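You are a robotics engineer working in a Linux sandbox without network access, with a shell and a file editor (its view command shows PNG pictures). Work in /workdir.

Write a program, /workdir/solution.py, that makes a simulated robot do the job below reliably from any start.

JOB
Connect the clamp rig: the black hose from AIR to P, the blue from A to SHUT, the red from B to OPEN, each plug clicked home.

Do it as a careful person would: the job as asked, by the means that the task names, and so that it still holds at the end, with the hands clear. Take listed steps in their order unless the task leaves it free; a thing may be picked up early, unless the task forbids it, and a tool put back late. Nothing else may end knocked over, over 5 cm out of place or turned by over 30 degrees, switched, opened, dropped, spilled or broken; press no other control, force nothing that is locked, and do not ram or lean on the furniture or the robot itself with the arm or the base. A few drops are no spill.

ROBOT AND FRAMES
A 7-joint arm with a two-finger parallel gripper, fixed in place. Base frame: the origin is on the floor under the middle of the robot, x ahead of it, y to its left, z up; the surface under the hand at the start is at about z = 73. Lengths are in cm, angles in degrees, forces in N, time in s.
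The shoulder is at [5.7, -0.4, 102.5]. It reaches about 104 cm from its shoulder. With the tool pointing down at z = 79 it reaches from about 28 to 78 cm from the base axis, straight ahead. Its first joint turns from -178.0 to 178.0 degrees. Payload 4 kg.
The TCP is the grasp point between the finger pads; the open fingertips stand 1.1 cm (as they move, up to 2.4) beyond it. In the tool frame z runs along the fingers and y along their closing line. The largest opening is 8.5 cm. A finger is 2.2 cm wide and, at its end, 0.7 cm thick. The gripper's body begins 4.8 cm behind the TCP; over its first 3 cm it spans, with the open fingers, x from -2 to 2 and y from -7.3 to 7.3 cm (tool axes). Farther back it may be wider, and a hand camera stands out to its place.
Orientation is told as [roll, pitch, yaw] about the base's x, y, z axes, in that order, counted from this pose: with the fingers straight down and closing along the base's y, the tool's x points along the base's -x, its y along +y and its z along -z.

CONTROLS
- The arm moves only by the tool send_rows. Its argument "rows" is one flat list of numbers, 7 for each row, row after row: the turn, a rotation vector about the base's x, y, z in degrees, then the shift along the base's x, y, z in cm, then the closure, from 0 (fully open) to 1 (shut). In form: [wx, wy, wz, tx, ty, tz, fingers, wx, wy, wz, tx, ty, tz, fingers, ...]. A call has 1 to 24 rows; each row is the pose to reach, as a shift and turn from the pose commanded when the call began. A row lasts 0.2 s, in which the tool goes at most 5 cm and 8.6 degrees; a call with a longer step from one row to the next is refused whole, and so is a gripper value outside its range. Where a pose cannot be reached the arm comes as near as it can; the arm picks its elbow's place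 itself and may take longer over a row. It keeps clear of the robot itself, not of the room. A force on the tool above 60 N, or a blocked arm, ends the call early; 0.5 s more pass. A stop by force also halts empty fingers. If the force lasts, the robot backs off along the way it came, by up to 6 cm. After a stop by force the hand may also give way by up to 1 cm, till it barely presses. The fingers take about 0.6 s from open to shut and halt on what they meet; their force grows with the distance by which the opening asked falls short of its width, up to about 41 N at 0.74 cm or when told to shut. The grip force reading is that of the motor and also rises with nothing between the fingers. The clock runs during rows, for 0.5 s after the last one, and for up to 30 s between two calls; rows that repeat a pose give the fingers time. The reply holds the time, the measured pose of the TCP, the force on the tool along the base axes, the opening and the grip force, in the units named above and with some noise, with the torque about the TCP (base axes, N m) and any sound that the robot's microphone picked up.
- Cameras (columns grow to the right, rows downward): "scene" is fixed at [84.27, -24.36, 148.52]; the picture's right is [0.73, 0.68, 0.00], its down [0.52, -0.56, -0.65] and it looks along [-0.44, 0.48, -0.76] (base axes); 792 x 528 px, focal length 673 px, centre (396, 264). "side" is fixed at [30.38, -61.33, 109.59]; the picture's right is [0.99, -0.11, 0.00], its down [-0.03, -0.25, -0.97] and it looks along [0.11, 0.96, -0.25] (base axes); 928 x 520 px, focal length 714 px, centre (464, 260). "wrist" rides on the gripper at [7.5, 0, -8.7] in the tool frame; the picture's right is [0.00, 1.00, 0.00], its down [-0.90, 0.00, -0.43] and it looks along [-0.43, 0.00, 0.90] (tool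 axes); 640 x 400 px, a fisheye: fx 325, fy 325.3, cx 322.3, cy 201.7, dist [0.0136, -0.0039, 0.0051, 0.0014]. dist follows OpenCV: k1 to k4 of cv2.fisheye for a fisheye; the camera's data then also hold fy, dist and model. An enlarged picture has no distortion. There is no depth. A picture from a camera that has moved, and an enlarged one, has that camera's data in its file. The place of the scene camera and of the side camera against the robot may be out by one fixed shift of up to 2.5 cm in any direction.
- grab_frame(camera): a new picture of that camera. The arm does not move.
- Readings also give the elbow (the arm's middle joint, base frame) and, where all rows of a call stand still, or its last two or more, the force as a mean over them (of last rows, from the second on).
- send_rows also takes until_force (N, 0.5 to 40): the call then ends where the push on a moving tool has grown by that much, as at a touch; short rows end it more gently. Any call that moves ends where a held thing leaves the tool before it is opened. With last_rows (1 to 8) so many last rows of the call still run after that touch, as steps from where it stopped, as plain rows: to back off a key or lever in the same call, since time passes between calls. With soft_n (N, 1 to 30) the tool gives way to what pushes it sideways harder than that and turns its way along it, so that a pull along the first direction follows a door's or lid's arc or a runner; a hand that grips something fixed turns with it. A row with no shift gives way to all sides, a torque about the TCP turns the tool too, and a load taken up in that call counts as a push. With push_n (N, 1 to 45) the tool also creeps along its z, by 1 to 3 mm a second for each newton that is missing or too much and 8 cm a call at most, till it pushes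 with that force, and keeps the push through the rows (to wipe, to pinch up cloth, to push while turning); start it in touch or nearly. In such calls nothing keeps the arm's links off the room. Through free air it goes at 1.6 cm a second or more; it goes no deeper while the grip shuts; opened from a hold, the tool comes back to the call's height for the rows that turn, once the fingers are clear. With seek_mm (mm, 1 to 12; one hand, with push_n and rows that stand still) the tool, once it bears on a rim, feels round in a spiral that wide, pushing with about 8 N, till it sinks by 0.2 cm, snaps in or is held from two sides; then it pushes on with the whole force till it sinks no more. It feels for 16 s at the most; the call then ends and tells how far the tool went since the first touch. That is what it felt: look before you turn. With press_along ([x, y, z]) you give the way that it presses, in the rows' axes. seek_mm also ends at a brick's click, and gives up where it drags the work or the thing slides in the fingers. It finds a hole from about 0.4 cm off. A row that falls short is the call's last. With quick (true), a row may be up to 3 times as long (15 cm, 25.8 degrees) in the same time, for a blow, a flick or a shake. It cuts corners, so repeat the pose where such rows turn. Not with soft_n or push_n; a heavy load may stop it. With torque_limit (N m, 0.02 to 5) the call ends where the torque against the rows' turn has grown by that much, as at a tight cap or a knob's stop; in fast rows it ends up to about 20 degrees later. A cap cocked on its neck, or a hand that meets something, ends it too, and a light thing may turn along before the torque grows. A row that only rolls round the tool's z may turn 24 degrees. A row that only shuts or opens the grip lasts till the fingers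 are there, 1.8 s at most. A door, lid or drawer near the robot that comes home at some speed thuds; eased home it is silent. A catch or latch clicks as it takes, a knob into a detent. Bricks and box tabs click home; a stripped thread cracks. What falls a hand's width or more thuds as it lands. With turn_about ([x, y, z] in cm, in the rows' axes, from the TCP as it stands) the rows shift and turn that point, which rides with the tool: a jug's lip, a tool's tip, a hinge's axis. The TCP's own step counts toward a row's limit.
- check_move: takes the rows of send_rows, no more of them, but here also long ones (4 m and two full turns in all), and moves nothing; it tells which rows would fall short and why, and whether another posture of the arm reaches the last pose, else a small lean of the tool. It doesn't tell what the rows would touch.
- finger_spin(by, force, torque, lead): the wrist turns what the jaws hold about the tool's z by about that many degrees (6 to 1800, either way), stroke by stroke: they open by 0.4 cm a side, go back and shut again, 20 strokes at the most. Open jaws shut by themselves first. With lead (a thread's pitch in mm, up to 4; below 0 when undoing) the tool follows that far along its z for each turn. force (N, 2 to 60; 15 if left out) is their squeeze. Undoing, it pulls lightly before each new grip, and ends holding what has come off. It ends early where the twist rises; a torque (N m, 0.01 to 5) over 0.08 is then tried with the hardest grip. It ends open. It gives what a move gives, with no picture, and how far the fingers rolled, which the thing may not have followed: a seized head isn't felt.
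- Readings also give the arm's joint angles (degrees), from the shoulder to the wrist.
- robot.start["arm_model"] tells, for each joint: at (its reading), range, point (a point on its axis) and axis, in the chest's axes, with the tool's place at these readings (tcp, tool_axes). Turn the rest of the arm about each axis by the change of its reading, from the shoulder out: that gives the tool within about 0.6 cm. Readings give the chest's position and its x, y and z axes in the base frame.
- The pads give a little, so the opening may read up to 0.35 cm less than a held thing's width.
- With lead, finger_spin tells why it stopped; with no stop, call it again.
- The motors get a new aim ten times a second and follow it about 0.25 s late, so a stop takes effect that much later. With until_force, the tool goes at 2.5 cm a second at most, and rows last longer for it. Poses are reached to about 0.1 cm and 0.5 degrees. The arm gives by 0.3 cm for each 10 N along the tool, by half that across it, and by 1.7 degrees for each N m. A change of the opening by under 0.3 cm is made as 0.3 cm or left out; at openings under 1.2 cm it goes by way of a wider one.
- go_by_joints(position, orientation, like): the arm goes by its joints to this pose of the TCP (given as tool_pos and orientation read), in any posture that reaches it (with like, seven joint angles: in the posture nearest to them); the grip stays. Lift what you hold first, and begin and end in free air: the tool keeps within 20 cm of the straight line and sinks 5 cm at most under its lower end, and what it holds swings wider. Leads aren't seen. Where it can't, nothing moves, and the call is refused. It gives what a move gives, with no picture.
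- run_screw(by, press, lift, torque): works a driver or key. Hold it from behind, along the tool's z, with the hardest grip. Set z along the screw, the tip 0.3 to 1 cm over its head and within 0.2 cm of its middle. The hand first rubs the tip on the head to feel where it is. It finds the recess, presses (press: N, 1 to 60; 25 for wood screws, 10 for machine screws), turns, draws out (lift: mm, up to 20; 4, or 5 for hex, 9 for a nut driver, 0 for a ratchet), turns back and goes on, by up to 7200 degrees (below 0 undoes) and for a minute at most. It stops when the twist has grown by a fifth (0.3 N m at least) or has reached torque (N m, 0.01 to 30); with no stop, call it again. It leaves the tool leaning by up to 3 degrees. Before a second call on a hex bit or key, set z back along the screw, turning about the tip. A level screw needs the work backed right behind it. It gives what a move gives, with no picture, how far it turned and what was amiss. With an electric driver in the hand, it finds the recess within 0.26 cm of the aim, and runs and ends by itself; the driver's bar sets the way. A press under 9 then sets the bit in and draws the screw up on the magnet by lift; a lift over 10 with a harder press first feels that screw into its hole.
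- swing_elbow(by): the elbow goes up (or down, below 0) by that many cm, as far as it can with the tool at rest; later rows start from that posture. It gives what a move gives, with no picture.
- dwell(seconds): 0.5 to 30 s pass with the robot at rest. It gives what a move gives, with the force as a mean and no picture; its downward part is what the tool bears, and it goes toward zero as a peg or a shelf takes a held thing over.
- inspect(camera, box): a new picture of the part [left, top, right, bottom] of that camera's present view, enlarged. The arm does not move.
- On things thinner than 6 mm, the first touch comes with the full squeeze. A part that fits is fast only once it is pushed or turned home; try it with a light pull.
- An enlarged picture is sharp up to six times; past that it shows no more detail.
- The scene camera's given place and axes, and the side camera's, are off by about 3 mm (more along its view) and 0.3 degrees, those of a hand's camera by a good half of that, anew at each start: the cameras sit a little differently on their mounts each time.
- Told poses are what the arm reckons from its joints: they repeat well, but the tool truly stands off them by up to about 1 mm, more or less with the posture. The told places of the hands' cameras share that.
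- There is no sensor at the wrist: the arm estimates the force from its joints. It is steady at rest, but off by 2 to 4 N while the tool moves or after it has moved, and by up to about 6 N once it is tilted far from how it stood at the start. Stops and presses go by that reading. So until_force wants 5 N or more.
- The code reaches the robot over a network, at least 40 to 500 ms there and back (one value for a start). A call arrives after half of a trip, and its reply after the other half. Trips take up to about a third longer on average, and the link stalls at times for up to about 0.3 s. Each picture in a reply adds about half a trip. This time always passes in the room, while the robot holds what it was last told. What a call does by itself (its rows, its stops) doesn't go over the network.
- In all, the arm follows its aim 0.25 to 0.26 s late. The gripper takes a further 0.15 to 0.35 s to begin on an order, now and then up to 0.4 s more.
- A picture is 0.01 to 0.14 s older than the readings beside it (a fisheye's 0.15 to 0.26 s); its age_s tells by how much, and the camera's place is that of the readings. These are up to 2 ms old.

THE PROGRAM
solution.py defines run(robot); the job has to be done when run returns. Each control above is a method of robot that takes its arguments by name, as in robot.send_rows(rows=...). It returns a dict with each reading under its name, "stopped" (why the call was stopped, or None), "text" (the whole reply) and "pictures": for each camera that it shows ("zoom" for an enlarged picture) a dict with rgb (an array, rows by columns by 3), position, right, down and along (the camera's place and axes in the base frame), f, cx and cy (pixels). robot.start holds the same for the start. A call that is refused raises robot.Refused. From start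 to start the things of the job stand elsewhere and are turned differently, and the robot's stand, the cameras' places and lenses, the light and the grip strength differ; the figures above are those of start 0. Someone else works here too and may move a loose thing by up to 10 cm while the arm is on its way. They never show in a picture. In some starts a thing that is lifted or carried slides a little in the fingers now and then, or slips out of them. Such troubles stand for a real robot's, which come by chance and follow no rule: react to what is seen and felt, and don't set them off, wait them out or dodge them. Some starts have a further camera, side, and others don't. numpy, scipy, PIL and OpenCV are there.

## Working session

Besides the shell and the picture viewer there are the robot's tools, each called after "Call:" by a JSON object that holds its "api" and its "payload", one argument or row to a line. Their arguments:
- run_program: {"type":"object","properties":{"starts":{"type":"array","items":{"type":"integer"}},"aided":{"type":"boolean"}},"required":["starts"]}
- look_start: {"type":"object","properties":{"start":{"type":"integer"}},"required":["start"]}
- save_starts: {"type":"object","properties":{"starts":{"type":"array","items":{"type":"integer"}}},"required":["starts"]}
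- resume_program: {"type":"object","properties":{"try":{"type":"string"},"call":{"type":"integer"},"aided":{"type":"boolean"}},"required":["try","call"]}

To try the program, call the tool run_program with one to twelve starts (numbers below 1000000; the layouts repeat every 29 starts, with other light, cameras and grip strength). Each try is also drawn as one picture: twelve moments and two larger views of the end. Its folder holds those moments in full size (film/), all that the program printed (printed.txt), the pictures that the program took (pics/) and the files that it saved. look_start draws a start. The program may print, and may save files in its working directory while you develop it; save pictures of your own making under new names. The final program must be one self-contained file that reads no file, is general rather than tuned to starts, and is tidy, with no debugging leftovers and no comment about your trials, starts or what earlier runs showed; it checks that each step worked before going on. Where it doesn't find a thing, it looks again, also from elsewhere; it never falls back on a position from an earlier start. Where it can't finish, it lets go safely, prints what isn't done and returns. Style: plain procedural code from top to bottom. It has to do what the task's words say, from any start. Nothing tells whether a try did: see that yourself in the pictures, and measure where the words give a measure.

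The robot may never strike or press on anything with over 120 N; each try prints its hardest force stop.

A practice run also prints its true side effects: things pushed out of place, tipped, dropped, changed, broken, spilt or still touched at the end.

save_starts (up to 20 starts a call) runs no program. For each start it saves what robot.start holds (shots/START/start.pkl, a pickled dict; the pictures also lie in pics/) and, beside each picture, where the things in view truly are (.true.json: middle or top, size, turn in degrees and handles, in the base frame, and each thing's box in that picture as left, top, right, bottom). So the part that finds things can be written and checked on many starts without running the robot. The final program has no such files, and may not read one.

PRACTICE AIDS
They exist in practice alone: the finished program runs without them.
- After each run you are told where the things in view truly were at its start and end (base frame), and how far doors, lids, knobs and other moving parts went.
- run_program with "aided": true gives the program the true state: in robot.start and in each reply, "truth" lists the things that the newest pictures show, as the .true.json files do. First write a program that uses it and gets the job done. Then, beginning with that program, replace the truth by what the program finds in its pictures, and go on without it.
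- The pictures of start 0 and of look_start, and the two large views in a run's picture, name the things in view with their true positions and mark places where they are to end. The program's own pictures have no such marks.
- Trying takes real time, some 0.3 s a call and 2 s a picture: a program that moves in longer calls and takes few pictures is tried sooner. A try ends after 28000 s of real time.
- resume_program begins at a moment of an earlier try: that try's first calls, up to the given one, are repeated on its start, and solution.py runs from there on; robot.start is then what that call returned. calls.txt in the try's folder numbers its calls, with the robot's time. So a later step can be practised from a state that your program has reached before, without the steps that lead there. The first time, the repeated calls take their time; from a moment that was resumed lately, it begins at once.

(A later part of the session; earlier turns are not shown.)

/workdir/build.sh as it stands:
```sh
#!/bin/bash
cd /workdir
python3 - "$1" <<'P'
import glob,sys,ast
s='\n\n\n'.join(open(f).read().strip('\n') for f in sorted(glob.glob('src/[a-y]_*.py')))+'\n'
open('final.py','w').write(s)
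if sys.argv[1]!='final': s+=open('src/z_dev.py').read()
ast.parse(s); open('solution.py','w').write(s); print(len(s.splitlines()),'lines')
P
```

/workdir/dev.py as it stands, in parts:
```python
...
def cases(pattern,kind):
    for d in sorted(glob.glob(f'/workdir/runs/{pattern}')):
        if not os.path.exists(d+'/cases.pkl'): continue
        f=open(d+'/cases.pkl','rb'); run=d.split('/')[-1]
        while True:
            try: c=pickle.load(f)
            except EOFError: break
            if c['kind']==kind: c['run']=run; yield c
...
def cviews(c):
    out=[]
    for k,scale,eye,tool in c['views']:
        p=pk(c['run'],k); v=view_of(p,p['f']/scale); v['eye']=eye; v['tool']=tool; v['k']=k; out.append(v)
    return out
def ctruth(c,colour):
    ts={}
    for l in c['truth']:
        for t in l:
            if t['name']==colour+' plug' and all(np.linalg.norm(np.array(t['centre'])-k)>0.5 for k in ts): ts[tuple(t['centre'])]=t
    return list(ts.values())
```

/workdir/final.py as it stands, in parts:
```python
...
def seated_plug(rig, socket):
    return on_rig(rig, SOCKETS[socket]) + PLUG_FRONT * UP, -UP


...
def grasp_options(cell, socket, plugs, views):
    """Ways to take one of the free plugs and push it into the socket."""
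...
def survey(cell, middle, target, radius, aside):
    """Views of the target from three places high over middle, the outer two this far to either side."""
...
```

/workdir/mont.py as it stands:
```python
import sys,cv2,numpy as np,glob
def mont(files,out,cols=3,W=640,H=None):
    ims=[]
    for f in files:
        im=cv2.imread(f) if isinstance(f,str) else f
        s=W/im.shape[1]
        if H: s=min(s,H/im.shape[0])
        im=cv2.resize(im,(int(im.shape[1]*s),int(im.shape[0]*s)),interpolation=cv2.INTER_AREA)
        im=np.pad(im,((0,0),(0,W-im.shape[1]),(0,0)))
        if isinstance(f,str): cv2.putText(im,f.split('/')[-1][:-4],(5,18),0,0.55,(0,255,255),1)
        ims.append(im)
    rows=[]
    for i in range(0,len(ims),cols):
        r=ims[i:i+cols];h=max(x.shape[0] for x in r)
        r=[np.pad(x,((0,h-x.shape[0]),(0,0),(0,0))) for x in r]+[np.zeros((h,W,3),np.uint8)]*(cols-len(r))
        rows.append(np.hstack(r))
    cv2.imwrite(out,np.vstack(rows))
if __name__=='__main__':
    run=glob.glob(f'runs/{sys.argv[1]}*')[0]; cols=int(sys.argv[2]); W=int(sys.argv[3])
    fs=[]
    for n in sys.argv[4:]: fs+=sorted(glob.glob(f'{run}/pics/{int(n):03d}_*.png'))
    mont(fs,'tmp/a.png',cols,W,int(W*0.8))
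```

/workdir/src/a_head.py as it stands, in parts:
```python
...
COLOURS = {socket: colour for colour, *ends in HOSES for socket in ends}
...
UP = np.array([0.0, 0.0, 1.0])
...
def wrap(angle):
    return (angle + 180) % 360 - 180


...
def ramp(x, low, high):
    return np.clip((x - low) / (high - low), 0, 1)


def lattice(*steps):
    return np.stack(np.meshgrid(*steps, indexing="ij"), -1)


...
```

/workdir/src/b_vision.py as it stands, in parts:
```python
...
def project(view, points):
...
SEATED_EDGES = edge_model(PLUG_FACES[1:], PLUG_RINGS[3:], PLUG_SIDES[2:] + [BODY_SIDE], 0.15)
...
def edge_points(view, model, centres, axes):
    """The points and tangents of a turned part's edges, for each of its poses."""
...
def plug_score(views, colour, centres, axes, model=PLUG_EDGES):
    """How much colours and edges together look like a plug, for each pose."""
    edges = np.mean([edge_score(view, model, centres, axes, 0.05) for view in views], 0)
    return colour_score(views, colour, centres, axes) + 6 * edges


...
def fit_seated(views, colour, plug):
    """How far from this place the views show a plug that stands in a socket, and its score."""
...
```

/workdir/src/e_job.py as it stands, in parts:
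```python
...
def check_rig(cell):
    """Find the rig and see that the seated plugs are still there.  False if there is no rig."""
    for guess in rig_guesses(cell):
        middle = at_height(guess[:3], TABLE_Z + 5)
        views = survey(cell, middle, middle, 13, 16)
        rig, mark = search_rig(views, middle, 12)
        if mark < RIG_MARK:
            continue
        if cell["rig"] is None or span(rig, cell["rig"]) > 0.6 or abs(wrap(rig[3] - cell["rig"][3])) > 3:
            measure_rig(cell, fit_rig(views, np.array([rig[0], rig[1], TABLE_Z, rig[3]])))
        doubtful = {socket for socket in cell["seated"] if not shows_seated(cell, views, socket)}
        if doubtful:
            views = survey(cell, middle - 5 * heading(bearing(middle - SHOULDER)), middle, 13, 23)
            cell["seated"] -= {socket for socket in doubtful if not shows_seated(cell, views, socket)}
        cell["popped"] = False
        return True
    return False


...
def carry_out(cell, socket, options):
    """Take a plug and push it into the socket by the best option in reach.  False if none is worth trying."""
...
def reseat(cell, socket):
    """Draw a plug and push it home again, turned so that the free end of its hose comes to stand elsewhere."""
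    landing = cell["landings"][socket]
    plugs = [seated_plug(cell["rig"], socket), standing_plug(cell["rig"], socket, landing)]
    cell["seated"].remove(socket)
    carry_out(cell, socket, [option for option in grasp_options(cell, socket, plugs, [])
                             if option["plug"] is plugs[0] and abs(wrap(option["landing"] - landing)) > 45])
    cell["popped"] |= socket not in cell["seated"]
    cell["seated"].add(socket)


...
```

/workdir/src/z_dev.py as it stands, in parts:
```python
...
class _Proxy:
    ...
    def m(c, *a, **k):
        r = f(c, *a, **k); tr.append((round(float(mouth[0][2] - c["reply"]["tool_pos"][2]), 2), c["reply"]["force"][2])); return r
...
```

View /workdir/tmp/a.png

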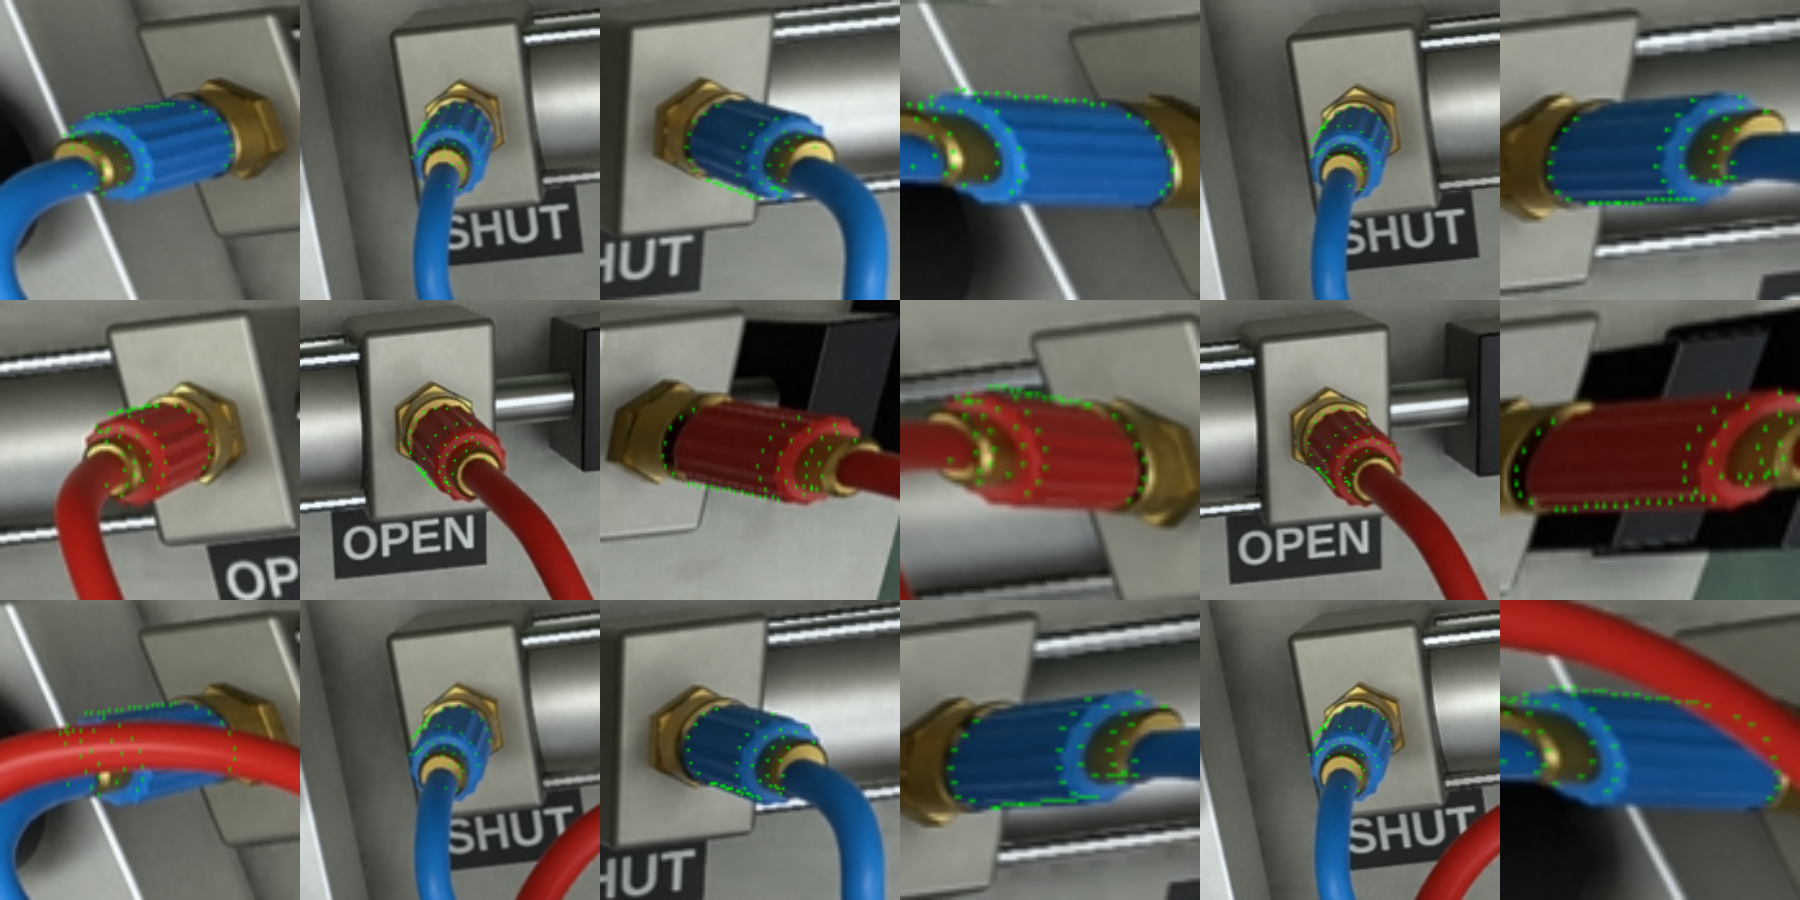

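```bash
cd /workdir; python3 - <<'E'
def sub(f,a,b):
    s=open(f).read(); assert s.count(a)==1,(f,a,s.count(a)); open(f,'w').write(s.replace(a,b))
sub('src/e_job.py','            views = survey(cell, middle - 5 *','            views += survey(cell, middle - 5 *')
sub('src/e_job.py','''    carry_out(cell, socket, [option for option in grasp_options(cell, socket, plugs, [])
                             if option["plug"] is plugs[0] and abs(wrap(option["landing"] - landing)) > 45])
''','''    options = [option for option in grasp_options(cell, socket, plugs, []) if option["plug"] is plugs[0]]
    for option in options:
        option["cost"] += 2 * ramp(abs(wrap(option["landing"] - landing)), 40, 0)
    carry_out(cell, socket, options)
''')
E
./build.sh; sed -n 196,206p runs/029_start231/calls.txt; grep -h "take False" runs/02[4579]_*/log.txt | cut -c1-230; ./lg.sh "029_start2[23][6890]" 160
```

```text
1423 lines
196 372.2 s send_rows
197 374.9 s send_rows
198 375.2 s inspect
199 378.5 s send_rows
200 380.8 s send_rows
201 382.6 s send_rows
202 384.4 s send_rows
203 386.1 s send_rows
204 387.8 s send_rows
205 390.4 s send_rows
206 399.7 s go_by_joints
[31 p11 61s] take False cost 5.3 [-0.7   0.    2.11] a51.0 s0.0 side[ 0.  -0.1  1. ] L-15 w219 spin-123 arc0 near [(3.67, 0.06)] width 2.66 0.3 q[  26   77   67  138   40  -27 -125] 
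[34 p11 58s] take False cost 7.6 [-0.53  0.    2.16] a63.0 s0.0 side[-0.1 -0.1  1. ] L-169 w209 spin123 arc0 near [(4.23, 0.08)] width 0.0 35.3 q[ 94  46  58 143  33 -22 -82] 
[107 p32 188s] take False cost 3.1 [-0.47  0.    1.93] a33.0 s0.0 side[ 0.9  0.4 -0.1] L51 w222 spin30 arc48 near [(2.66, 0.03)] width 2.72 0.1 q[-28  50 -20  93  -3  76 -29] 
[178 p51 312s] take False cost 7.0 [-0.47  0.    1.9 ] a27.0 s0.0 side[ 0.4 -0.9 -0.1] L165 w319 spin229 arc195 near [(5.07, 0.73)] width 0.0 25.0 q[-34  51 -40 122 -41  -6 -78] 
[30 p11 52s] take False cost 6.1 [-0.64  0.    2.13] a57.0 s0.0 side[-0.2 -0.2  1. ] L-153 w199 spin107 arc0 near [(2.56, 0.01)] width 2.71 0.1 q[106  57  69 142  46 -20 -97] 
[223 p64 399s] take False cost 3.1 [-0.3   0.    2.05] a51.0 s0.0 side[-0.   0.1  1. ] L3 w25 spin77 arc0 near [(4.65, 0.04)] width 0.0 28.4 q[ 27  68  -8  54  -7 102 161] | true [39.8, 27.6, 73.9] y110.0 t98
[227 p64 420s] take False cost 6.5 [-0.24  0.    2.03] a57.0 s0.0 side[ 0.7 -0.7  0. ] L-12 w297 spin30 arc0 land-47 near [(4.19, 0.08)] width 2.72 0.1 q[-32  61 -32  97 -46  42 -47] | true [58.5, 17.9, 80.1] y158.0 t1
[446 p121 822s] take False cost 7.1 [-0.29  0.    1.94] a63.0 s0.0 side[ 0.6 -0.8  0. ] L-22 w303 spin30 arc0 land-47 near [(4.7, 0.03)] width 2.64 2.3 q[-45  69 -44 100 -46  32 -44] | true [61.0, 13.8, 80.1] y157.0 t1
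[695 p195 1250s] take False cost 6.7 [-0.3   0.    2.05] a51.0 s0.0 side[1.  0.  0.1] L-18 w257 spin-20 arc-49 land-34 near [(3.81, 0.12)] width 0.0 35.4 q[  0  64   5  52 -41  94 -48] | true [60.1, 17.6, 83.6] y-59.0 t5
[202 p57 384s] take False cost 4.0 [-0.78  0.    2.03] a39.0 s0.0 side[0.  0.1 1. ] L-10 w39 spin91 arc0 land-83 near [(5.46, 0.06)] width 0.0 36.6 q[-70  68  -6  62 -17 103 158] | true [31.1, -30.5, 73.8] y3.0 t96
## 029_start226 [403 p106 763s] check_rig (array([ 55.25, -13.54,  72.77, 286.84]), 0.6) A 4.0 z0.10 xy0.10; AIR 4.5 z-0.04 xy0.10; B 4.6 z0.11 xy0.08; OPEN 4.9 z-0.00 xy0.02; P 4.5 z0.06 xy0.06; SHUT 4.8 z0.03 xy0.0
[77 p22 150s] HEARD pop
[205 p55 400s] HEARD pop
[310 p84 599s] STOP stopped in row 6: the force on the tool changed by as much as was asked; the commanded pos [51.9, -23.1, 82.6] [-0.1, -0.8, 1.6] [-36.0, 54.
[313 p84 604s] STOP stopped in row 2: it sank and bears again, or is held from two sides; the commanded pose i [51.75, -23.14, 81.52] [-1.3, -0.1, 2.1] [-36.0, 
[335 p88 646s] HEARD pop
## 029_start228 [406 p106 791s] check_rig (array([ 56.6 ,  -9.68,  72.64, 278.57]), 0.63) A 4.3 z-0.01 xy0.06; AIR 4.3 z-0.07 xy0.12; B 4.7 z-0.01 xy0.04; OPEN 4.8 z0.03 xy0.02; P 4.2 z-0.01 xy0.09; SHUT 4.3 z0.02 xy
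[76 p22 154s] HEARD pop
[206 p55 412s] HEARD pop
[337 p88 672s] HEARD pop
## 029_start229 [399 p106 821s] check_rig (array([ 44.74,  -9.16,  72.7 , 260.66]), 0.62) A 3.8 z0.06 xy0.11; AIR 4.5 z0.11 xy0.12; B 4.3 z0.01 xy0.06; OPEN 5.0 z0.02 xy0.02; P 3.1 z-0.01 xy0.11; SHUT 5.0 z0.03 xy0.0
[76 p22 160s] HEARD pop
[204 p55 424s] HEARD pop
[333 p88 700s] HEARD pop
## 029_start230 [403 p106 840s] check_rig (array([ 57.62,  -6.76,  72.75, 263.21]), 0.59) A 4.5 z-0.01 xy0.08; AIR 4.8 z-0.03 xy0.11; B 4.6 z0.00 xy0.11; OPEN 5.0 z0.04 xy0.05; P 4.0 z0.02 xy0.16; SHUT 5.1 z0.04 xy0.
[76 p22 176s] HEARD pop
[205 p55 452s] HEARD pop
[335 p88 719s] HEARD pop
```

Call:
{"api": "run_program", "payload": {
  "starts": [232,233,234,235,236,237,238,239,240,241,242,243],
  "aided": true
}}

```text
start 232: the program ran to its end; ended at 553 s after 292 calls; force stops 0; side effects: none; picture: runs/030_start232/film.png
truly, at the start (base frame, cm): black hose middle [39.2, 22.1, 73.5]; black plug middle [49.9, 23.2, 73.9], turned -83.0 degrees; black plug middle [49.4, 18.9, 73.7], turned -95.0 degrees; blue hose middle [50.7, 28.1, 73.5]; blue plug middle [40.3, 25.8, 73.9], turned 102.0 degrees; blue plug middle [40.2, 29.9, 73.7], turned 92.0 degrees; red hose middle [48.0, 38.9, 73.5]; red plug middle [38.8, 33.4, 73.9], turned 122.0 degrees; red plug middle [37.4, 37.5, 73.7], turned 110.0 degrees; clamp rig middle [51.2, -1.5, 76.6], turned -106.0 degrees
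truly, at the end (base frame, cm): black hose middle [49.5, 6.2, 90.3]; black plug middle [47.2, 2.5, 80.1], turned -35.0 degrees; black plug middle [53.2, 8.3, 80.1], turned -55.0 degrees; blue hose middle [52.1, 1.0, 89.4]; blue plug middle [45.8, -2.1, 80.1], turned 129.0 degrees; blue plug middle [57.3, 0.8, 80.7], turned -94.0 degrees; red hose middle [49.7, -6.7, 89.7]; red plug middle [44.5, -6.7, 80.1], turned 127.0 degrees; red plug middle [54.7, -7.8, 80.7], turned -174.0 degrees; clamp rig middle [51.2, -1.5, 76.6], turned -106.0 degrees
All six plugs are clicked home.

start 233: the program ran to its end; ended at 507 s after 295 calls; force stops 0; side effects: none; picture: runs/030_start233/film.png
truly, at the start (base frame, cm): black hose middle [42.2, 30.7, 73.5]; black plug middle [43.8, 41.2, 73.9], turned -8.0 degrees; black plug middle [47.9, 39.6, 73.7], turned -20.0 degrees; blue hose middle [40.8, 45.2, 73.5]; blue plug middle [35.2, 36.0, 73.9], turned 149.0 degrees; blue plug middle [32.1, 39.0, 73.7], turned 137.0 degrees; red hose middle [34.3, 51.3, 73.5]; red plug middle [29.8, 41.6, 73.9], turned 156.0 degrees; red plug middle [26.4, 44.2, 73.7], turned 144.0 degrees; clamp rig middle [63.4, 17.7, 76.6], turned -68.0 degrees
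truly, at the end (base frame, cm): black hose middle [59.3, 20.4, 89.5]; black plug middle [58.8, 26.6, 80.1], turned 127.0 degrees; black plug middle [57.7, 18.3, 80.1], turned 147.0 degrees; blue hose middle [62.4, 19.9, 89.2]; blue plug middle [59.6, 13.9, 80.1], turned 148.0 degrees; blue plug middle [66.6, 23.4, 80.7], turned -143.0 degrees; red hose middle [65.8, 12.8, 89.7]; red plug middle [61.4, 9.5, 80.1], turned 160.0 degrees; red plug middle [70.1, 15.0, 80.7], turned -132.0 degrees; clamp rig middle [63.4, 17.7, 76.6], turned -68.0 degrees
All six plugs are clicked home.

start 234: the program ran to its end; ended at 707 s after 367 calls; force stops 0; side effects: none; picture: runs/030_start234/film.png
truly, at the start (base frame, cm): black hose middle [32.8, -22.0, 73.5]; black plug middle [34.4, -32.6, 73.9], turned -172.0 degrees; black plug middle [30.2, -32.3, 73.7], turned 177.0 degrees; blue hose middle [38.2, -40.8, 73.5]; blue plug middle [35.7, -30.3, 73.9], turned 13.0 degrees; blue plug middle [39.8, -30.3, 73.7], turned 3.0 degrees; red hose middle [49.1, -37.4, 73.5]; red plug middle [43.3, -28.3, 73.9], turned 33.0 degrees; red plug middle [47.4, -26.9, 73.7], turned 21.0 degrees; clamp rig middle [4.2, -42.6, 76.6], turned 164.0 degrees
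truly, at the end (base frame, cm): black hose middle [11.9, -40.9, 90.2]; black plug middle [8.1, -38.6, 80.1], turned -121.0 degrees; black plug middle [14.0, -44.5, 80.1], turned -160.0 degrees; blue hose middle [6.6, -43.4, 89.5]; blue plug middle [3.5, -37.3, 80.1], turned 48.0 degrees; blue plug middle [6.6, -48.7, 80.7], turned -180.0 degrees; red hose middle [-1.7, -41.1, 90.7]; red plug middle [-2.0, -46.3, 80.7], turned 33.0 degrees; red plug middle [-1.1, -36.0, 80.1], turned 23.0 degrees; clamp rig middle [4.2, -42.6, 76.6], turned 164.0 degrees
All six plugs are clicked home.

start 235: the program ran to its end; ended at 524 s after 291 calls; force stops 0; side effects: none; picture: runs/030_start235/film.png
truly, at the start (base frame, cm): black hose middle [29.6, 21.7, 73.5]; black plug middle [40.1, 23.7, 73.9], turned -78.0 degrees; black plug middle [40.0, 19.4, 73.7], turned -90.0 degrees; blue hose middle [45.7, 28.1, 73.5]; blue plug middle [35.3, 25.6, 73.9], turned 104.0 degrees; blue plug middle [35.2, 30.0, 73.7], turned 92.0 degrees; red hose middle [45.5, 34.5, 73.6]; red plug middle [34.9, 32.9, 73.9], turned 100.0 degrees; red plug middle [35.1, 37.1, 73.7], turned 88.0 degrees; clamp rig middle [45.5, -1.9, 76.6], turned -61.0 degrees
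truly, at the end (base frame, cm): black hose middle [40.6, 1.8, 90.3]; black plug middle [40.0, 6.4, 80.1], turned 150.0 degrees; black plug middle [39.8, -2.0, 80.1], turned -158.0 degrees; blue hose middle [44.2, 0.7, 89.2]; blue plug middle [42.2, -6.2, 80.1], turned 158.0 degrees; blue plug middle [48.1, 4.1, 80.7], turned -17.0 degrees; red hose middle [48.2, -5.4, 89.5]; red plug middle [44.5, -10.4, 80.1], turned 148.0 degrees; red plug middle [52.5, -3.8, 80.7], turned -56.0 degrees; clamp rig middle [45.5, -1.9, 76.6], turned -61.0 degrees
All six plugs are clicked home.

start 236: the program ran to its end; ended at 619 s after 292 calls; force stops 0; side effects: none; picture: runs/030_start236/film.png
truly, at the start (base frame, cm): black hose middle [30.9, 33.2, 73.6]; black plug middle [41.6, 34.5, 73.9], turned -83.0 degrees; black plug middle [40.9, 30.1, 73.7], turned -95.0 degrees; blue hose middle [45.7, 38.6, 73.6]; blue plug middle [35.3, 36.0, 73.9], turned 102.0 degrees; blue plug middle [35.2, 40.0, 73.7], turned 94.0 degrees; red hose middle [39.7, 46.1, 73.5]; red plug middle [29.4, 42.9, 73.9], turned 108.0 degrees; red plug middle [29.1, 47.1, 73.7], turned 96.0 degrees; clamp rig middle [44.5, 1.6, 76.6], turned -80.0 degrees
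truly, at the end (base frame, cm): black hose middle [39.8, 8.2, 90.2]; black plug middle [39.1, 3.5, 80.1], turned -24.0 degrees; black plug middle [42.0, 11.3, 80.1], turned -48.0 degrees; blue hose middle [44.4, 4.3, 89.5]; blue plug middle [40.0, -1.3, 80.1], turned 153.0 degrees; blue plug middle [49.0, 6.4, 80.7], turned -56.0 degrees; red hose middle [45.9, -2.9, 89.7]; red plug middle [40.8, -6.0, 80.1], turned 147.0 degrees; red plug middle [50.5, -2.4, 80.7], turned -94.0 degrees; clamp rig middle [44.5, 1.6, 76.6], turned -80.0 degrees
All six plugs are clicked home.

start 237: the program ran to its end; ended at 518 s after 293 calls; force stops 0; side effects: none; picture: runs/030_start237/film.png
truly, at the start (base frame, cm): black hose middle [36.6, 26.4, 73.5]; black plug middle [41.9, 35.7, 73.9], turned -28.0 degrees; black plug middle [45.1, 32.8, 73.7], turned -41.0 degrees; blue hose middle [40.8, 45.1, 73.5]; blue plug middle [35.2, 36.0, 73.9], turned 149.0 degrees; blue plug middle [32.1, 38.9, 73.7], turned 137.0 degrees; red hose middle [32.7, 50.1, 73.5]; red plug middle [28.5, 40.2, 73.9], turned 158.0 degrees; red plug middle [25.0, 42.7, 73.7], turned 146.0 degrees
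truly, at the end (base frame, cm): black hose middle [59.0, 20.5, 89.8]; black plug middle [58.4, 26.6, 80.2], turned 127.0 degrees; black plug middle [57.5, 18.3, 80.1], turned -171.0 degrees; blue hose middle [61.8, 20.8, 88.9]; blue plug middle [59.6, 14.0, 80.1], turned 158.0 degrees; blue plug middle [66.3, 23.7, 80.7], turned -136.0 degrees; red hose middle [65.8, 13.1, 89.7]; red plug middle [61.6, 9.6, 80.1], turned 159.0 degrees; red plug middle [70.0, 15.5, 80.7], turned -121.0 degrees; clamp rig middle [63.2, 17.9, 76.6], turned -65.0 degrees
All six plugs are clicked home.

start 238: the program ran to its end; ended at 560 s after 295 calls; force stops 0; side effects: none; picture: runs/030_start238/film.png
truly, at the start (base frame, cm): black hose middle [37.1, 29.4, 73.5]; black plug middle [41.1, 39.4, 73.9], turned -21.0 degrees; black plug middle [44.7, 36.8, 73.7], turned -35.0 degrees; blue hose middle [40.3, 45.5, 73.9]; blue plug middle [35.1, 36.1, 73.9], turned 152.0 degrees; blue plug middle [31.9, 39.1, 73.8], turned 140.0 degrees; red hose middle [38.2, 49.2, 73.8]; red plug middle [29.6, 43.0, 73.8], turned 125.0 degrees; red plug middle [27.8, 46.7, 73.7], turned 115.0 degrees
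truly, at the end (base frame, cm): black hose middle [56.5, 26.8, 89.5]; black plug middle [55.4, 33.0, 80.1], turned 127.0 degrees; black plug middle [55.2, 24.6, 80.1], turned 151.0 degrees; blue hose middle [60.0, 26.5, 89.3]; blue plug middle [57.5, 20.5, 80.1], turned 156.0 degrees; blue plug middle [63.5, 30.6, 80.7], turned -138.0 degrees; red hose middle [63.5, 19.7, 89.6]; red plug middle [59.8, 16.2, 80.1], turned 153.0 degrees; red plug middle [67.9, 22.7, 80.7], turned -170.0 degrees; clamp rig middle [60.9, 24.6, 76.6], turned -61.0 degrees
All six plugs are clicked home.

start 239: the program ran to its end; ended at 610 s after 290 calls; force stops 0; side effects: none; picture: runs/030_start239/film.png
truly, at the start (base frame, cm): black hose middle [35.7, 21.6, 73.5]; black plug middle [46.5, 21.9, 73.9], turned -88.0 degrees; black plug middle [45.5, 17.6, 73.7], turned -100.0 degrees; blue hose middle [45.7, 28.0, 73.5]; blue plug middle [35.3, 26.0, 73.9], turned 100.0 degrees; blue plug middle [35.2, 30.0, 73.7], turned 91.0 degrees; red hose middle [46.8, 34.9, 73.5]; red plug middle [36.2, 34.0, 73.9], turned 96.0 degrees; red plug middle [36.6, 38.2, 73.7], turned 84.0 degrees
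truly, at the end (base frame, cm): black hose middle [44.8, -1.1, 90.2]; black plug middle [47.6, 2.6, 80.1], turned 109.0 degrees; black plug middle [41.4, -3.0, 80.1], turned 122.0 degrees; blue hose middle [46.0, -4.9, 89.4]; blue plug middle [39.9, -7.6, 80.1], turned 127.0 degrees; blue plug middle [51.5, -4.9, 80.7], turned -109.0 degrees; red hose middle [44.2, -11.8, 89.7]; red plug middle [38.5, -12.2, 80.1], turned 127.0 degrees; red plug middle [48.7, -13.5, 80.7], turned -138.0 degrees; clamp rig middle [45.3, -7.1, 76.6], turned -108.0 degrees
All six plugs are clicked home.

start 240: the program ran to its end; ended at 587 s after 289 calls; force stops 0; side effects: none; picture: runs/030_start240/film.png
truly, at the start (base frame, cm): black hose middle [31.0, 18.5, 73.5]; black plug middle [41.4, 20.9, 73.9], turned -76.0 degrees; black plug middle [41.4, 16.5, 73.7], turned -89.0 degrees; blue hose middle [45.7, 28.1, 73.5]; blue plug middle [35.3, 25.6, 73.9], turned 104.0 degrees; blue plug middle [35.2, 29.9, 73.7], turned 92.0 degrees; red hose middle [43.4, 34.3, 73.7]; red plug middle [32.7, 34.1, 73.9], turned 92.0 degrees; red plug middle [33.5, 38.3, 73.7], turned 80.0 degrees
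truly, at the end (base frame, cm): black hose middle [39.1, -2.9, 90.3]; black plug middle [38.1, -6.9, 80.1], turned -6.0 degrees; black plug middle [42.0, 0.5, 80.1], turned -46.0 degrees; blue hose middle [43.2, -6.5, 89.4]; blue plug middle [38.4, -11.7, 80.1], turned 149.0 degrees; blue plug middle [48.3, -5.3, 80.7], turned -47.0 degrees; red hose middle [44.1, -13.8, 89.7]; red plug middle [38.6, -16.5, 80.1], turned 139.0 degrees; red plug middle [48.6, -14.2, 80.7], turned -82.0 degrees; clamp rig middle [43.2, -9.4, 76.6], turned -88.0 degrees
All six plugs are clicked home.

start 241: the program ran to its end; ended at 544 s after 290 calls; force stops 0; side effects: none; picture: runs/030_start241/film.png
truly, at the start (base frame, cm): black hose middle [34.9, 17.1, 73.5]; black plug middle [45.6, 18.3, 73.9], turned -83.0 degrees; black plug middle [45.1, 13.9, 73.7], turned -96.0 degrees; blue hose middle [50.7, 23.1, 73.5]; blue plug middle [40.3, 20.6, 73.9], turned 104.0 degrees; blue plug middle [40.2, 24.9, 73.7], turned 93.0 degrees; red hose middle [45.7, 28.7, 73.7]; red plug middle [35.0, 28.4, 73.9], turned 94.0 degrees; red plug middle [35.7, 32.6, 73.7], turned 81.0 degrees
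truly, at the end (base frame, cm): black hose middle [44.6, -0.3, 90.2]; black plug middle [45.5, 4.5, 80.1], turned 118.0 degrees; black plug middle [42.4, -3.3, 80.1], turned 171.0 degrees; blue hose middle [47.5, -2.4, 89.4]; blue plug middle [43.1, -8.0, 80.1], turned 150.0 degrees; blue plug middle [52.3, -0.6, 80.7], turned -33.0 degrees; red hose middle [49.1, -9.6, 89.8]; red plug middle [43.7, -12.8, 80.1], turned 149.0 degrees; red plug middle [53.5, -9.5, 80.7], turned -59.0 degrees; clamp rig middle [47.7, -5.3, 76.6], turned -82.0 degrees
All six plugs are clicked home.

start 242: the program ran to its end; ended at 573 s after 292 calls; force stops 0; side effects: none; picture: runs/030_start242/film.png
truly, at the start (base frame, cm): black hose middle [40.6, 13.3, 73.6]; black plug middle [51.3, 14.7, 73.9], turned -82.0 degrees; black plug middle [50.7, 10.4, 73.7], turned -94.0 degrees; blue hose middle [55.7, 18.6, 73.6]; blue plug middle [45.3, 16.1, 73.9], turned 102.0 degrees; blue plug middle [45.2, 20.1, 73.7], turned 94.0 degrees; red hose middle [54.7, 26.2, 73.5]; red plug middle [44.5, 22.9, 73.9], turned 109.0 degrees; red plug middle [44.2, 27.2, 73.7], turned 96.0 degrees; clamp rig middle [58.7, -12.0, 76.6], turned -117.0 degrees
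truly, at the end (base frame, cm): black hose middle [58.6, -6.3, 90.2]; black plug middle [62.5, -2.8, 80.1], turned 74.0 degrees; black plug middle [55.5, -7.4, 80.1], turned 142.0 degrees; blue hose middle [59.1, -11.1, 89.4]; blue plug middle [53.3, -11.6, 80.1], turned 123.0 degrees; blue plug middle [65.1, -10.8, 80.7], turned 161.0 degrees; red hose middle [56.3, -17.2, 89.8]; red plug middle [51.1, -15.9, 80.1], turned 126.0 degrees; red plug middle [61.0, -18.9, 80.7], turned 170.0 degrees; clamp rig middle [58.7, -12.0, 76.6], turned -117.0 degrees
All six plugs are clicked home.

start 243: the program ran to its end; ended at 613 s after 290 calls; force stops 0; side effects: none; picture: runs/030_start243/film.png
truly, at the start (base frame, cm): black hose middle [32.4, 28.0, 73.9]; black plug middle [43.0, 26.4, 73.9], turned -94.0 degrees; black plug middle [41.4, 22.5, 73.7], turned -109.0 degrees; blue hose middle [45.7, 32.9, 73.5]; blue plug middle [35.3, 31.0, 73.9], turned 98.0 degrees; blue plug middle [35.2, 35.0, 73.7], turned 91.0 degrees; red hose middle [40.4, 42.0, 73.5]; red plug middle [30.3, 38.5, 73.9], turned 110.0 degrees; red plug middle [29.8, 42.7, 73.7], turned 98.0 degrees
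truly, at the end (base frame, cm): black hose middle [46.0, 9.8, 90.2]; black plug middle [48.3, 13.9, 80.1], turned 115.0 degrees; black plug middle [42.8, 7.5, 80.1], turned 137.0 degrees; blue hose middle [47.7, 6.1, 89.5]; blue plug middle [42.0, 2.8, 80.1], turned 140.0 degrees; blue plug middle [53.0, 6.9, 80.7], turned -104.0 degrees; red hose middle [46.8, -1.0, 89.8]; red plug middle [41.1, -1.9, 80.1], turned 137.0 degrees; red plug middle [51.5, -2.0, 80.7], turned -140.0 degrees; clamp rig middle [47.3, 3.9, 76.6], turned -100.0 degrees
All six plugs are clicked home.
```

```bash
cd /workdir; cp -r src src_030; cat > lg.sh <<'E'
#!/bin/bash
# lg.sh RUNPATTERN : only the unusual lines
for d in /workdir/runs/$1; do echo "## $(basename $d) $(tail -1 $d/log.txt | cut -c1-16)"; grep -E "STOP|REFUSED|HEARD|take False|push False|connect .* False|relocate|reseat|put_down| NO;|line_up None|CHECK" $d/log.txt | sed -e 's/check_rig (array([^)]*), /rig /' -e 's/stopped in row//' -e 's/the force on the tool changed by as much as was asked; the commanded pos/force/' | cut -c1-${2:-200}; done
E
./lg.sh "030_*" 220
cat > st.py <<'E'
import glob,re,sys,numpy as np
np.set_printoptions(suppress=True,precision=2,linewidth=200)
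L=''.join(open(f).read() for p in sys.argv[1].split(',') for f in sorted(glob.glob(f'runs/{p}/log.txt')))
P=lambda n,a,q=(0,5,50,95,100):print(n,len(a),np.percentile(a,q))
f=lambda r:np.array(re.findall(r,L),float)
for col in ('black','blue','red'): P('find '+col,f(r'find '+col+r' \[([\d.]+)'))
P('near mark',f(r'near \[\(([\d.]+)')); P('near shift',f(r'near \[\([\d.]+, ([\d.]+)'))
P('cost',f(r'cost ([\d.]+)')); P('held mark',f(r'held .* m([\d.]+)')); P('socket mark',f(r'socket .* m([\d.]+)'))
P('seated mark',f(r'[A-Z] (\d\.\d) z')); P('seated z',f(r' z(-?\d\.\d\d) xy')); P('seated xy',f(r' xy(\d\.\d\d)')); P('rig mark',f(r'\]\), ([\d.]+)\)'))
so=np.array([m.split() for m in re.findall(r'socket \[[^\]]*\] \[([^\]]*)\]',L)],float); P('socket xy',np.hypot(*so[:,:2].T)); P('socket z',so[:,2])
E
python3 st.py "030_*"
```

```text
## 030_start232 [291 p82 550s] c
## 030_start233 [294 p82 505s] c
## 030_start234 [366 p103 705s] 
[37 p14 74s] STOP  6: force [34.3, -31.0, 76.09] [2.0, 2.1, -1.4] [31.7, 83.5, 50.7, 137.5, -29.1, -22.4, -75.7]
[37 p14 74s] take False cost 4.6 [-0.45  0.    1.96] a39.0 s0.0 side[ 0.1 -0.2  1. ] L-25 w218 spin-134 arc0 land-100 near [(3.94, 0.08)] width 2.72 0.1 q[ 32  84  51 138 -29 -22 -76] | true [34.4, -32.6, 73.9] y-172.0 t
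[40 p14 80s] put_down
[40 p14 80s] == connect AIR False cpu 7
[260 p75 487s]   line_up None from 170.0
[268 p75 516s] put_down
[268 p75 516s] == connect B False cpu 38
## 030_start235 [290 p82 522s] c
## 030_start236 [291 p82 615s] c
[142 p43 313s] STOP  5: force [40.21, -2.9, 82.53] [-0.6, 1.0, 0.2] [-16.9, 48.0, 24.3, 105.5, -45.6, 78.5, -10.5]
## 030_start237 [292 p82 516s] c
## 030_start238 [294 p82 558s] c
## 030_start239 [289 p82 607s] c
## 030_start240 [288 p82 584s] c
[274 p79 560s] STOP  6: force [50.4, -13.65, 83.25] [0.4, 1.2, 2.0] [-14.7, 62.6, -20.1, 59.7, 29.8, 100.0, 13.2]
[277 p79 567s] STOP  2: it sank and bears again, or is held from two sides; the commanded pose i [50.11, -13.68, 82.08] [0.2, 1.8, 2.5] [-14.6, 62.6, -19.5, 61.9, 30.0, 97.4, 12.3]
## 030_start241 [289 p82 541s] c
## 030_start242 [291 p82 571s] c
## 030_start243 [289 p82 610s] c
find black 25 [3.61 3.72 4.12 4.58 4.89]
find blue 24 [3.32 3.47 4.55 5.27 5.43]
find red 25 [3.61 3.74 4.54 4.93 4.99]
near mark 74 [3.9  4.12 5.04 5.44 5.71]
near shift 74 [0.01 0.04 0.08 0.17 0.25]
cost 74 [ 0.5   0.67  3.6   7.07 11.9 ]
held mark 145 [ 6.7   7.12  9.   10.18 10.5 ]
socket mark 72 [0.47 0.5  0.59 0.67 0.72]
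seated mark 256 [2.7  3.48 4.6  5.2  5.3 ]
seated z 256 [-0.29 -0.06  0.04  0.23  0.43]
seated xy 256 [0.   0.02 0.09 0.16 0.19]
rig mark 86 [0.55 0.59 0.67 0.72 0.73]
socket xy 72 [0.   0.02 0.08 0.15 0.17]
socket z 72 [-0.11 -0.06  0.03  0.1   0.11]
```

```bash
cd /workdir; grep -B4 -A5 "STOP" runs/030_start240/log.txt runs/030_start236/log.txt runs/029_start226/log.txt runs/029_start225/log.txt -h | grep -v "check_rig\|== conn\|^ " | cut -c1-330 | sed -e 's/stopped in row//' -e 's/the force on the tool changed by as much as was asked; the commanded pos/force/'; grep -B4 -A3 "line_up None" runs/030_start234/log.txt | cut -c1-250;  grep -E "z0\.[34]" runs/030_*/log.txt | sed -e 's/check_rig (array([^)]*), /rig /' | cut -c1-220
```

```text
[263 p75 539s] take True cost 2.0 [-0.45  0.    1.96] a39.0 s0.0 side[ 0.7 -0.7 -0.1] L107 w271 spin148 arc186 land-98 near [(5.04, 0.04)] width 1.39 31.4 q[-98  46 -24 120 -30  45 -24] | true [32.7, -17.2, 75.2] y127.0 t9
[267 p76 550s]   held [-0.53 -0.04  1.92] a40.3 s0.1 m9.8 [ 48.86 -14.22  87.39] y-76 t2 | true [48.8, -14.2, 87.4] y-81.0 t1
[271 p78 555s]   socket [ 48.78 -14.16  79.67] [0.03 0.1  0.07] loc [5.05 5.13 6.67] m0.65
[272 p79 555s]   held [-0.55 -0.04  1.95] a40.1 s0.3 m10.1 [ 48.77 -14.22  82.9 ] y-113 t0 | true [48.8, -14.2, 82.9] y-82.0 t0
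[274 p79 560s] STOP  6: force [50.4, -13.65, 83.25] [0.4, 1.2, 2.0] [-14.7, 62.6, -20.1, 59.7, 29.8, 100.0, 13.2]
[277 p79 567s] STOP  2: it sank and bears again, or is held from two sides; the commanded pose i [50.11, -13.68, 82.08] [0.2, 1.8, 2.5] [-14.6, 62.6, -19.5, 61.9, 30.0, 97.4, 12.3]
[277 p79 567s]   seek ['the tool went since the first touch: [-0.32, -0.06, -1.16]'] snap 1.36
[278 p79 568s]   push True [-0.3, 0.6, 0.9] [(0.05, 2.0), (0.05, 7.7), (0.06, 13.8), (1.22, 2.5), (1.22, 2.3)] [0.2, 2.1, 2.3] q[-15  63 -20  62  30  97  12]
--
[130 p39 278s] take True cost 3.2 [-0.39  0.    2.01] a45.0 s0.0 side[0.  0.2 1. ] L-0 w44 spin95 arc0 land-73 near [(5.45, 0.07)] width 1.41 27.1 q[ 31  73 -10  46 -17 108 148] | true [35.3, 36.0, 73.9] y103.0 t98
[135 p40 302s]   held [-0.4  -0.04  2.01] a45.8 s-0.2 m10.1 [39.88 -1.08 86.82] y-139 t1 | true [39.9, -1.1, 86.8] y150.0 t1
[139 p42 308s]   socket [39.97 -1.19 79.05] [0.05 0.   0.05] loc [ 2.16 -5.05  6.05] m0.60
[140 p43 308s]   held [-0.4  -0.06  2.01] a45.5 s-0.6 m9.9 [39.87 -1.16 82.36] y-40 t0 | true [39.9, -1.2, 82.3] y150.0 t0
[142 p43 313s] STOP  5: force [40.21, -2.9, 82.53] [-0.6, 1.0, 0.2] [-16.9, 48.0, 24.3, 105.5, -45.6, 78.5, -10.5]
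[148 p43 319s]   push True [-1.5, 0.5, 2.7] [(0.14, 0.2), (0.35, 6.7), (0.58, 6.5), (0.71, 10.4), (0.82, 15.2), (1.28, 13.0), (1.27, 7.1)] [2.6, 0.1, 7.1] q[-17  49  24 106 -46  78 -10]
[165 p49 348s] find blue [3.61, 3.61, 1.83, 1.78, 1.65, 1.34] 
--
[298 p80 567s] take True cost 1.6 [-0.45  0.    1.96] a39.0 s0.0 side[0.1 0.1 1. ] L-37 w75 spin109 arc0 land-110 near [(4.63, 0.06)] width 1.4 32.8 q[ -5  62 -20  86 -25  77 144] | true [37.6, 24.2, 73.9] y59.0 t97
[303 p81 590s]   held [-0.49  0.09  1.91] a39.0 s-0.2 m8.9 [ 52.43 -21.52  86.87] y31 t0 | true [52.4, -21.6, 86.9] y109.0 t0
[307 p83 595s]   socket [ 52.36 -21.61  79.02] [0.01 0.02 0.02] loc [ 6.93 -5.08  6.02] m0.56
[308 p84 595s]   held [-0.49  0.09  1.91] a39.3 s0.0 m8.8 [ 52.45 -21.59  82.26] y-165 t0 | true [52.4, -21.7, 82.3] y109.0 t1
[310 p84 599s] STOP  6: force [51.9, -23.1, 82.6] [-0.1, -0.8, 1.6] [-36.0, 54.2, 20.2, 79.7, -50.2, 79.9, -35.1]
[313 p84 604s] STOP  2: it sank and bears again, or is held from two sides; the commanded pose i [51.75, -23.14, 81.52] [-1.3, -0.1, 2.1] [-36.0, 54.4, 19.9, 81.1, -50.5, 77.7, -33.6]
[313 p84 604s]   seek ['the tool went since the first touch: [-0.17, -0.02, -1.1]'] snap 1.4
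[314 p84 605s]   push True [-0.2, 1.2, 0.4] [(0.09, 1.6), (0.08, 6.7), (0.09, 11.9), (1.17, 2.1), (1.17, 1.9)] [-1.2, -0.3, 1.9] q[-36  54  20  81 -50  78 -34]
[335 p88 646s] HEARD pop
--
[76 p22 163s] take True cost 2.3 [-0.45  0.    1.96] a39.0 s0.0 side[0.3 0.9 0. ] L0 w228 spin-70 arc0 land-133 near [(4.27, 0.08)] width 1.4 27.8 q[  0  59  -6  57 -16  98 -32] | true [48.5, 15.3, 80.1] y-99.0 t1
[81 p23 175s]   held [-0.5   0.07  2.03] a40.8 s0.1 m8.2 [48.63 15.4  86.74] y163 t2 | true [48.6, 15.4, 86.8] y-171.0 t2
[85 p25 180s]   socket [48.51 15.31 78.94] [-0.05  0.02 -0.06] loc [-9.98 -0.85  5.94] m0.58
[86 p26 180s]   held [-0.5   0.06  2.02] a40.7 s0.1 m8.3 [48.53 15.28 82.29] y-167 t0 | true [48.6, 15.3, 82.4] y-171.0 t0
[88 p26 186s] STOP  6: force [48.32, 13.66, 82.59] [0.7, -1.2, 1.3] [-11.6, 40.0, -2.8, 117.1, -65.2, 44.4, -33.0]
[95 p26 194s]   push True [0.2, -0.4, 0.2] [(0.05, 1.3), (0.22, 4.0), (0.39, 7.5), (0.58, 11.3), (0.7, 16.0), (0.79, 20.4), (1.2, 17.6), (1.18, 6.6)] [-2.7, -0.7, 6.6] q[-12  42  -3 117 -66  44 -32]
[98 p26 200s] == reseat AIR False
[112 p32 223s] find black [1.99, 1.94, 1.72, 1.34, 1.11, 0.53]
[126 p38 244s] find black [2.88, 1.57, 1.01, 1.0, 0.88, 0.8]
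      [ 47.45 -27.01  73.5 ] y20 t88 loc[-37.6 -26.5   0.5] | true [47.4, -26.9, 73.7] y21.0 t90 
      [ 43.32 -28.47  73.72] y29 t95 loc[-34.1 -24.    0.7] | true [43.3, -28.3, 73.9] y33.0 t98
[255 p74 462s] take True cost 4.8 [-0.53  0.    2.16] a63.0 s0.0 side[-0.1  0.1  1. ] L5 w23 spin51 arc0 land-68 near [(4.57, 0.05)] width 1.36 36.8 q[-46  59  -5  61  -6  91 162] | true [43.3, -28.3, 73.9] y33.0 t98
[260 p75 487s]   held [-0.25 -0.13  2.02] a79.3 s-0.1 m8.4 [ -1.41 -36.16  86.56] y80 t16 | true [-1.2, -36.1, 86.6] y47.0 t15
[260 p75 487s]   line_up None from 170.0
[268 p75 516s] put_down
[268 p75 516s] == connect B False cpu 38
[275 p78 532s] check_rig (array([  4.21, -42.97,  72.89, 164.51]), 0.63) A 3.8 z-0.02 xy0.05; AIR 4.2 z0.15 xy0.07; P 3.7 z-0.01 xy0.16; SHUT 4.4 z0.04 xy0.01;
runs/030_start237/log.txt:[106 p32 199s] rig 0.69) AIR 4.4 z0.34 xy0.08; P 4.0 z0.19 xy0.13;
runs/030_start238/log.txt:[159 p46 294s] rig 0.64) A 3.9 z0.10 xy0.09; AIR 4.9 z0.07 xy0.14; P 4.2 z0.34 xy0.11;
runs/030_start238/log.txt:[201 p57 370s] rig 0.56) A 4.4 z0.05 xy0.11; AIR 4.1 z0.02 xy0.13; P 3.1 z0.41 xy0.06; SHUT 4.7 z0.07 xy0.09;
runs/030_start238/log.txt:[252 p71 483s] rig 0.55) A 4.4 z0.09 xy0.13; AIR 4.2 z0.07 xy0.14; B 3.3 z0.06 xy0.00; P 3.1 z0.43 xy0.08; SHUT 4.8 z0.16 xy0.07;
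```

```bash
cd /workdir; cat > t60.py <<'E'
from dev import *
rows=[]
for run,k,s in [('030_start238',71,'P'),('030_start238',46,'P'),('030_start237',32,'AIR')]:
  for c in cases(run,'seated'):
    if c['views'][-1][0]==k and c['socket']==s:
        a=cviews(c); pl=seated_plug(c['rig'],s); o,m=fit_seated(a,COLOURS[s],pl); print(o.round(2),m, [t['centre'] for t in ctruth(c,'black')], pl[0])
        zs=np.arange(-0.3,0.8,0.1); xy=lattice(np.arange(-.3,.31,.03),np.arange(-.3,.31,.03),[0]).reshape(-1,3)
        print(np.array([plug_score(a,COLOURS[s],pl[0]+xy+z*UP,pl[1]+0*xy,SEATED_EDGES).max() for z in zs]).round(2))
        row=[]
        for sh in (0*o,o):
          for v in a:
            im=(v['rgb'][...,::-1]*1.5).clip(0,255).astype(np.uint8).copy()
            for q in project(v,edge_points(v,SEATED_EDGES,pl[0]+sh,pl[1])[0])[::2]: cv2.circle(im,tuple(np.rint(q).astype(int).tolist()),0,(0,255,0),-1)
            q=project(v,pl[0]); n=int(v['scale']*7); row.append(cv2.resize(cv2.getRectSubPix(im,(n,n),(float(q[0]),float(q[1]))),(300,300)))
        rows.append(np.hstack(row))
cv2.imwrite('tmp/a.png',np.vstack(rows))
E
python3 t60.py
```

```text
[0.07 0.04 0.43] 3.143367277493027 [[55.4, 33.0, 80.1], [55.2, 24.6, 80.1]] [55.19742263 24.44935329 80.3       ]
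[2.42 2.57 2.76 2.92 2.97 3.   3.09 3.14 3.12 3.08 2.98]
[0.11 0.02 0.34] 4.208081624487041 [[55.4, 33.0, 80.1], [55.2, 24.6, 80.1]] [55.19742263 24.44935329 80.3       ]
[3.22 3.54 3.92 4.16 4.18 4.16 4.19 4.18 4.05 3.91 3.69]
[ 0.07 -0.03  0.34] 4.445592628712235 [[58.4, 26.7, 80.2], [57.6, 18.3, 80.1]] [58.47664316 26.83347808 80.3       ]
[3.57 3.82 4.07 4.23 4.28 4.37 4.42 4.42 4.35 4.25 4.01]
```

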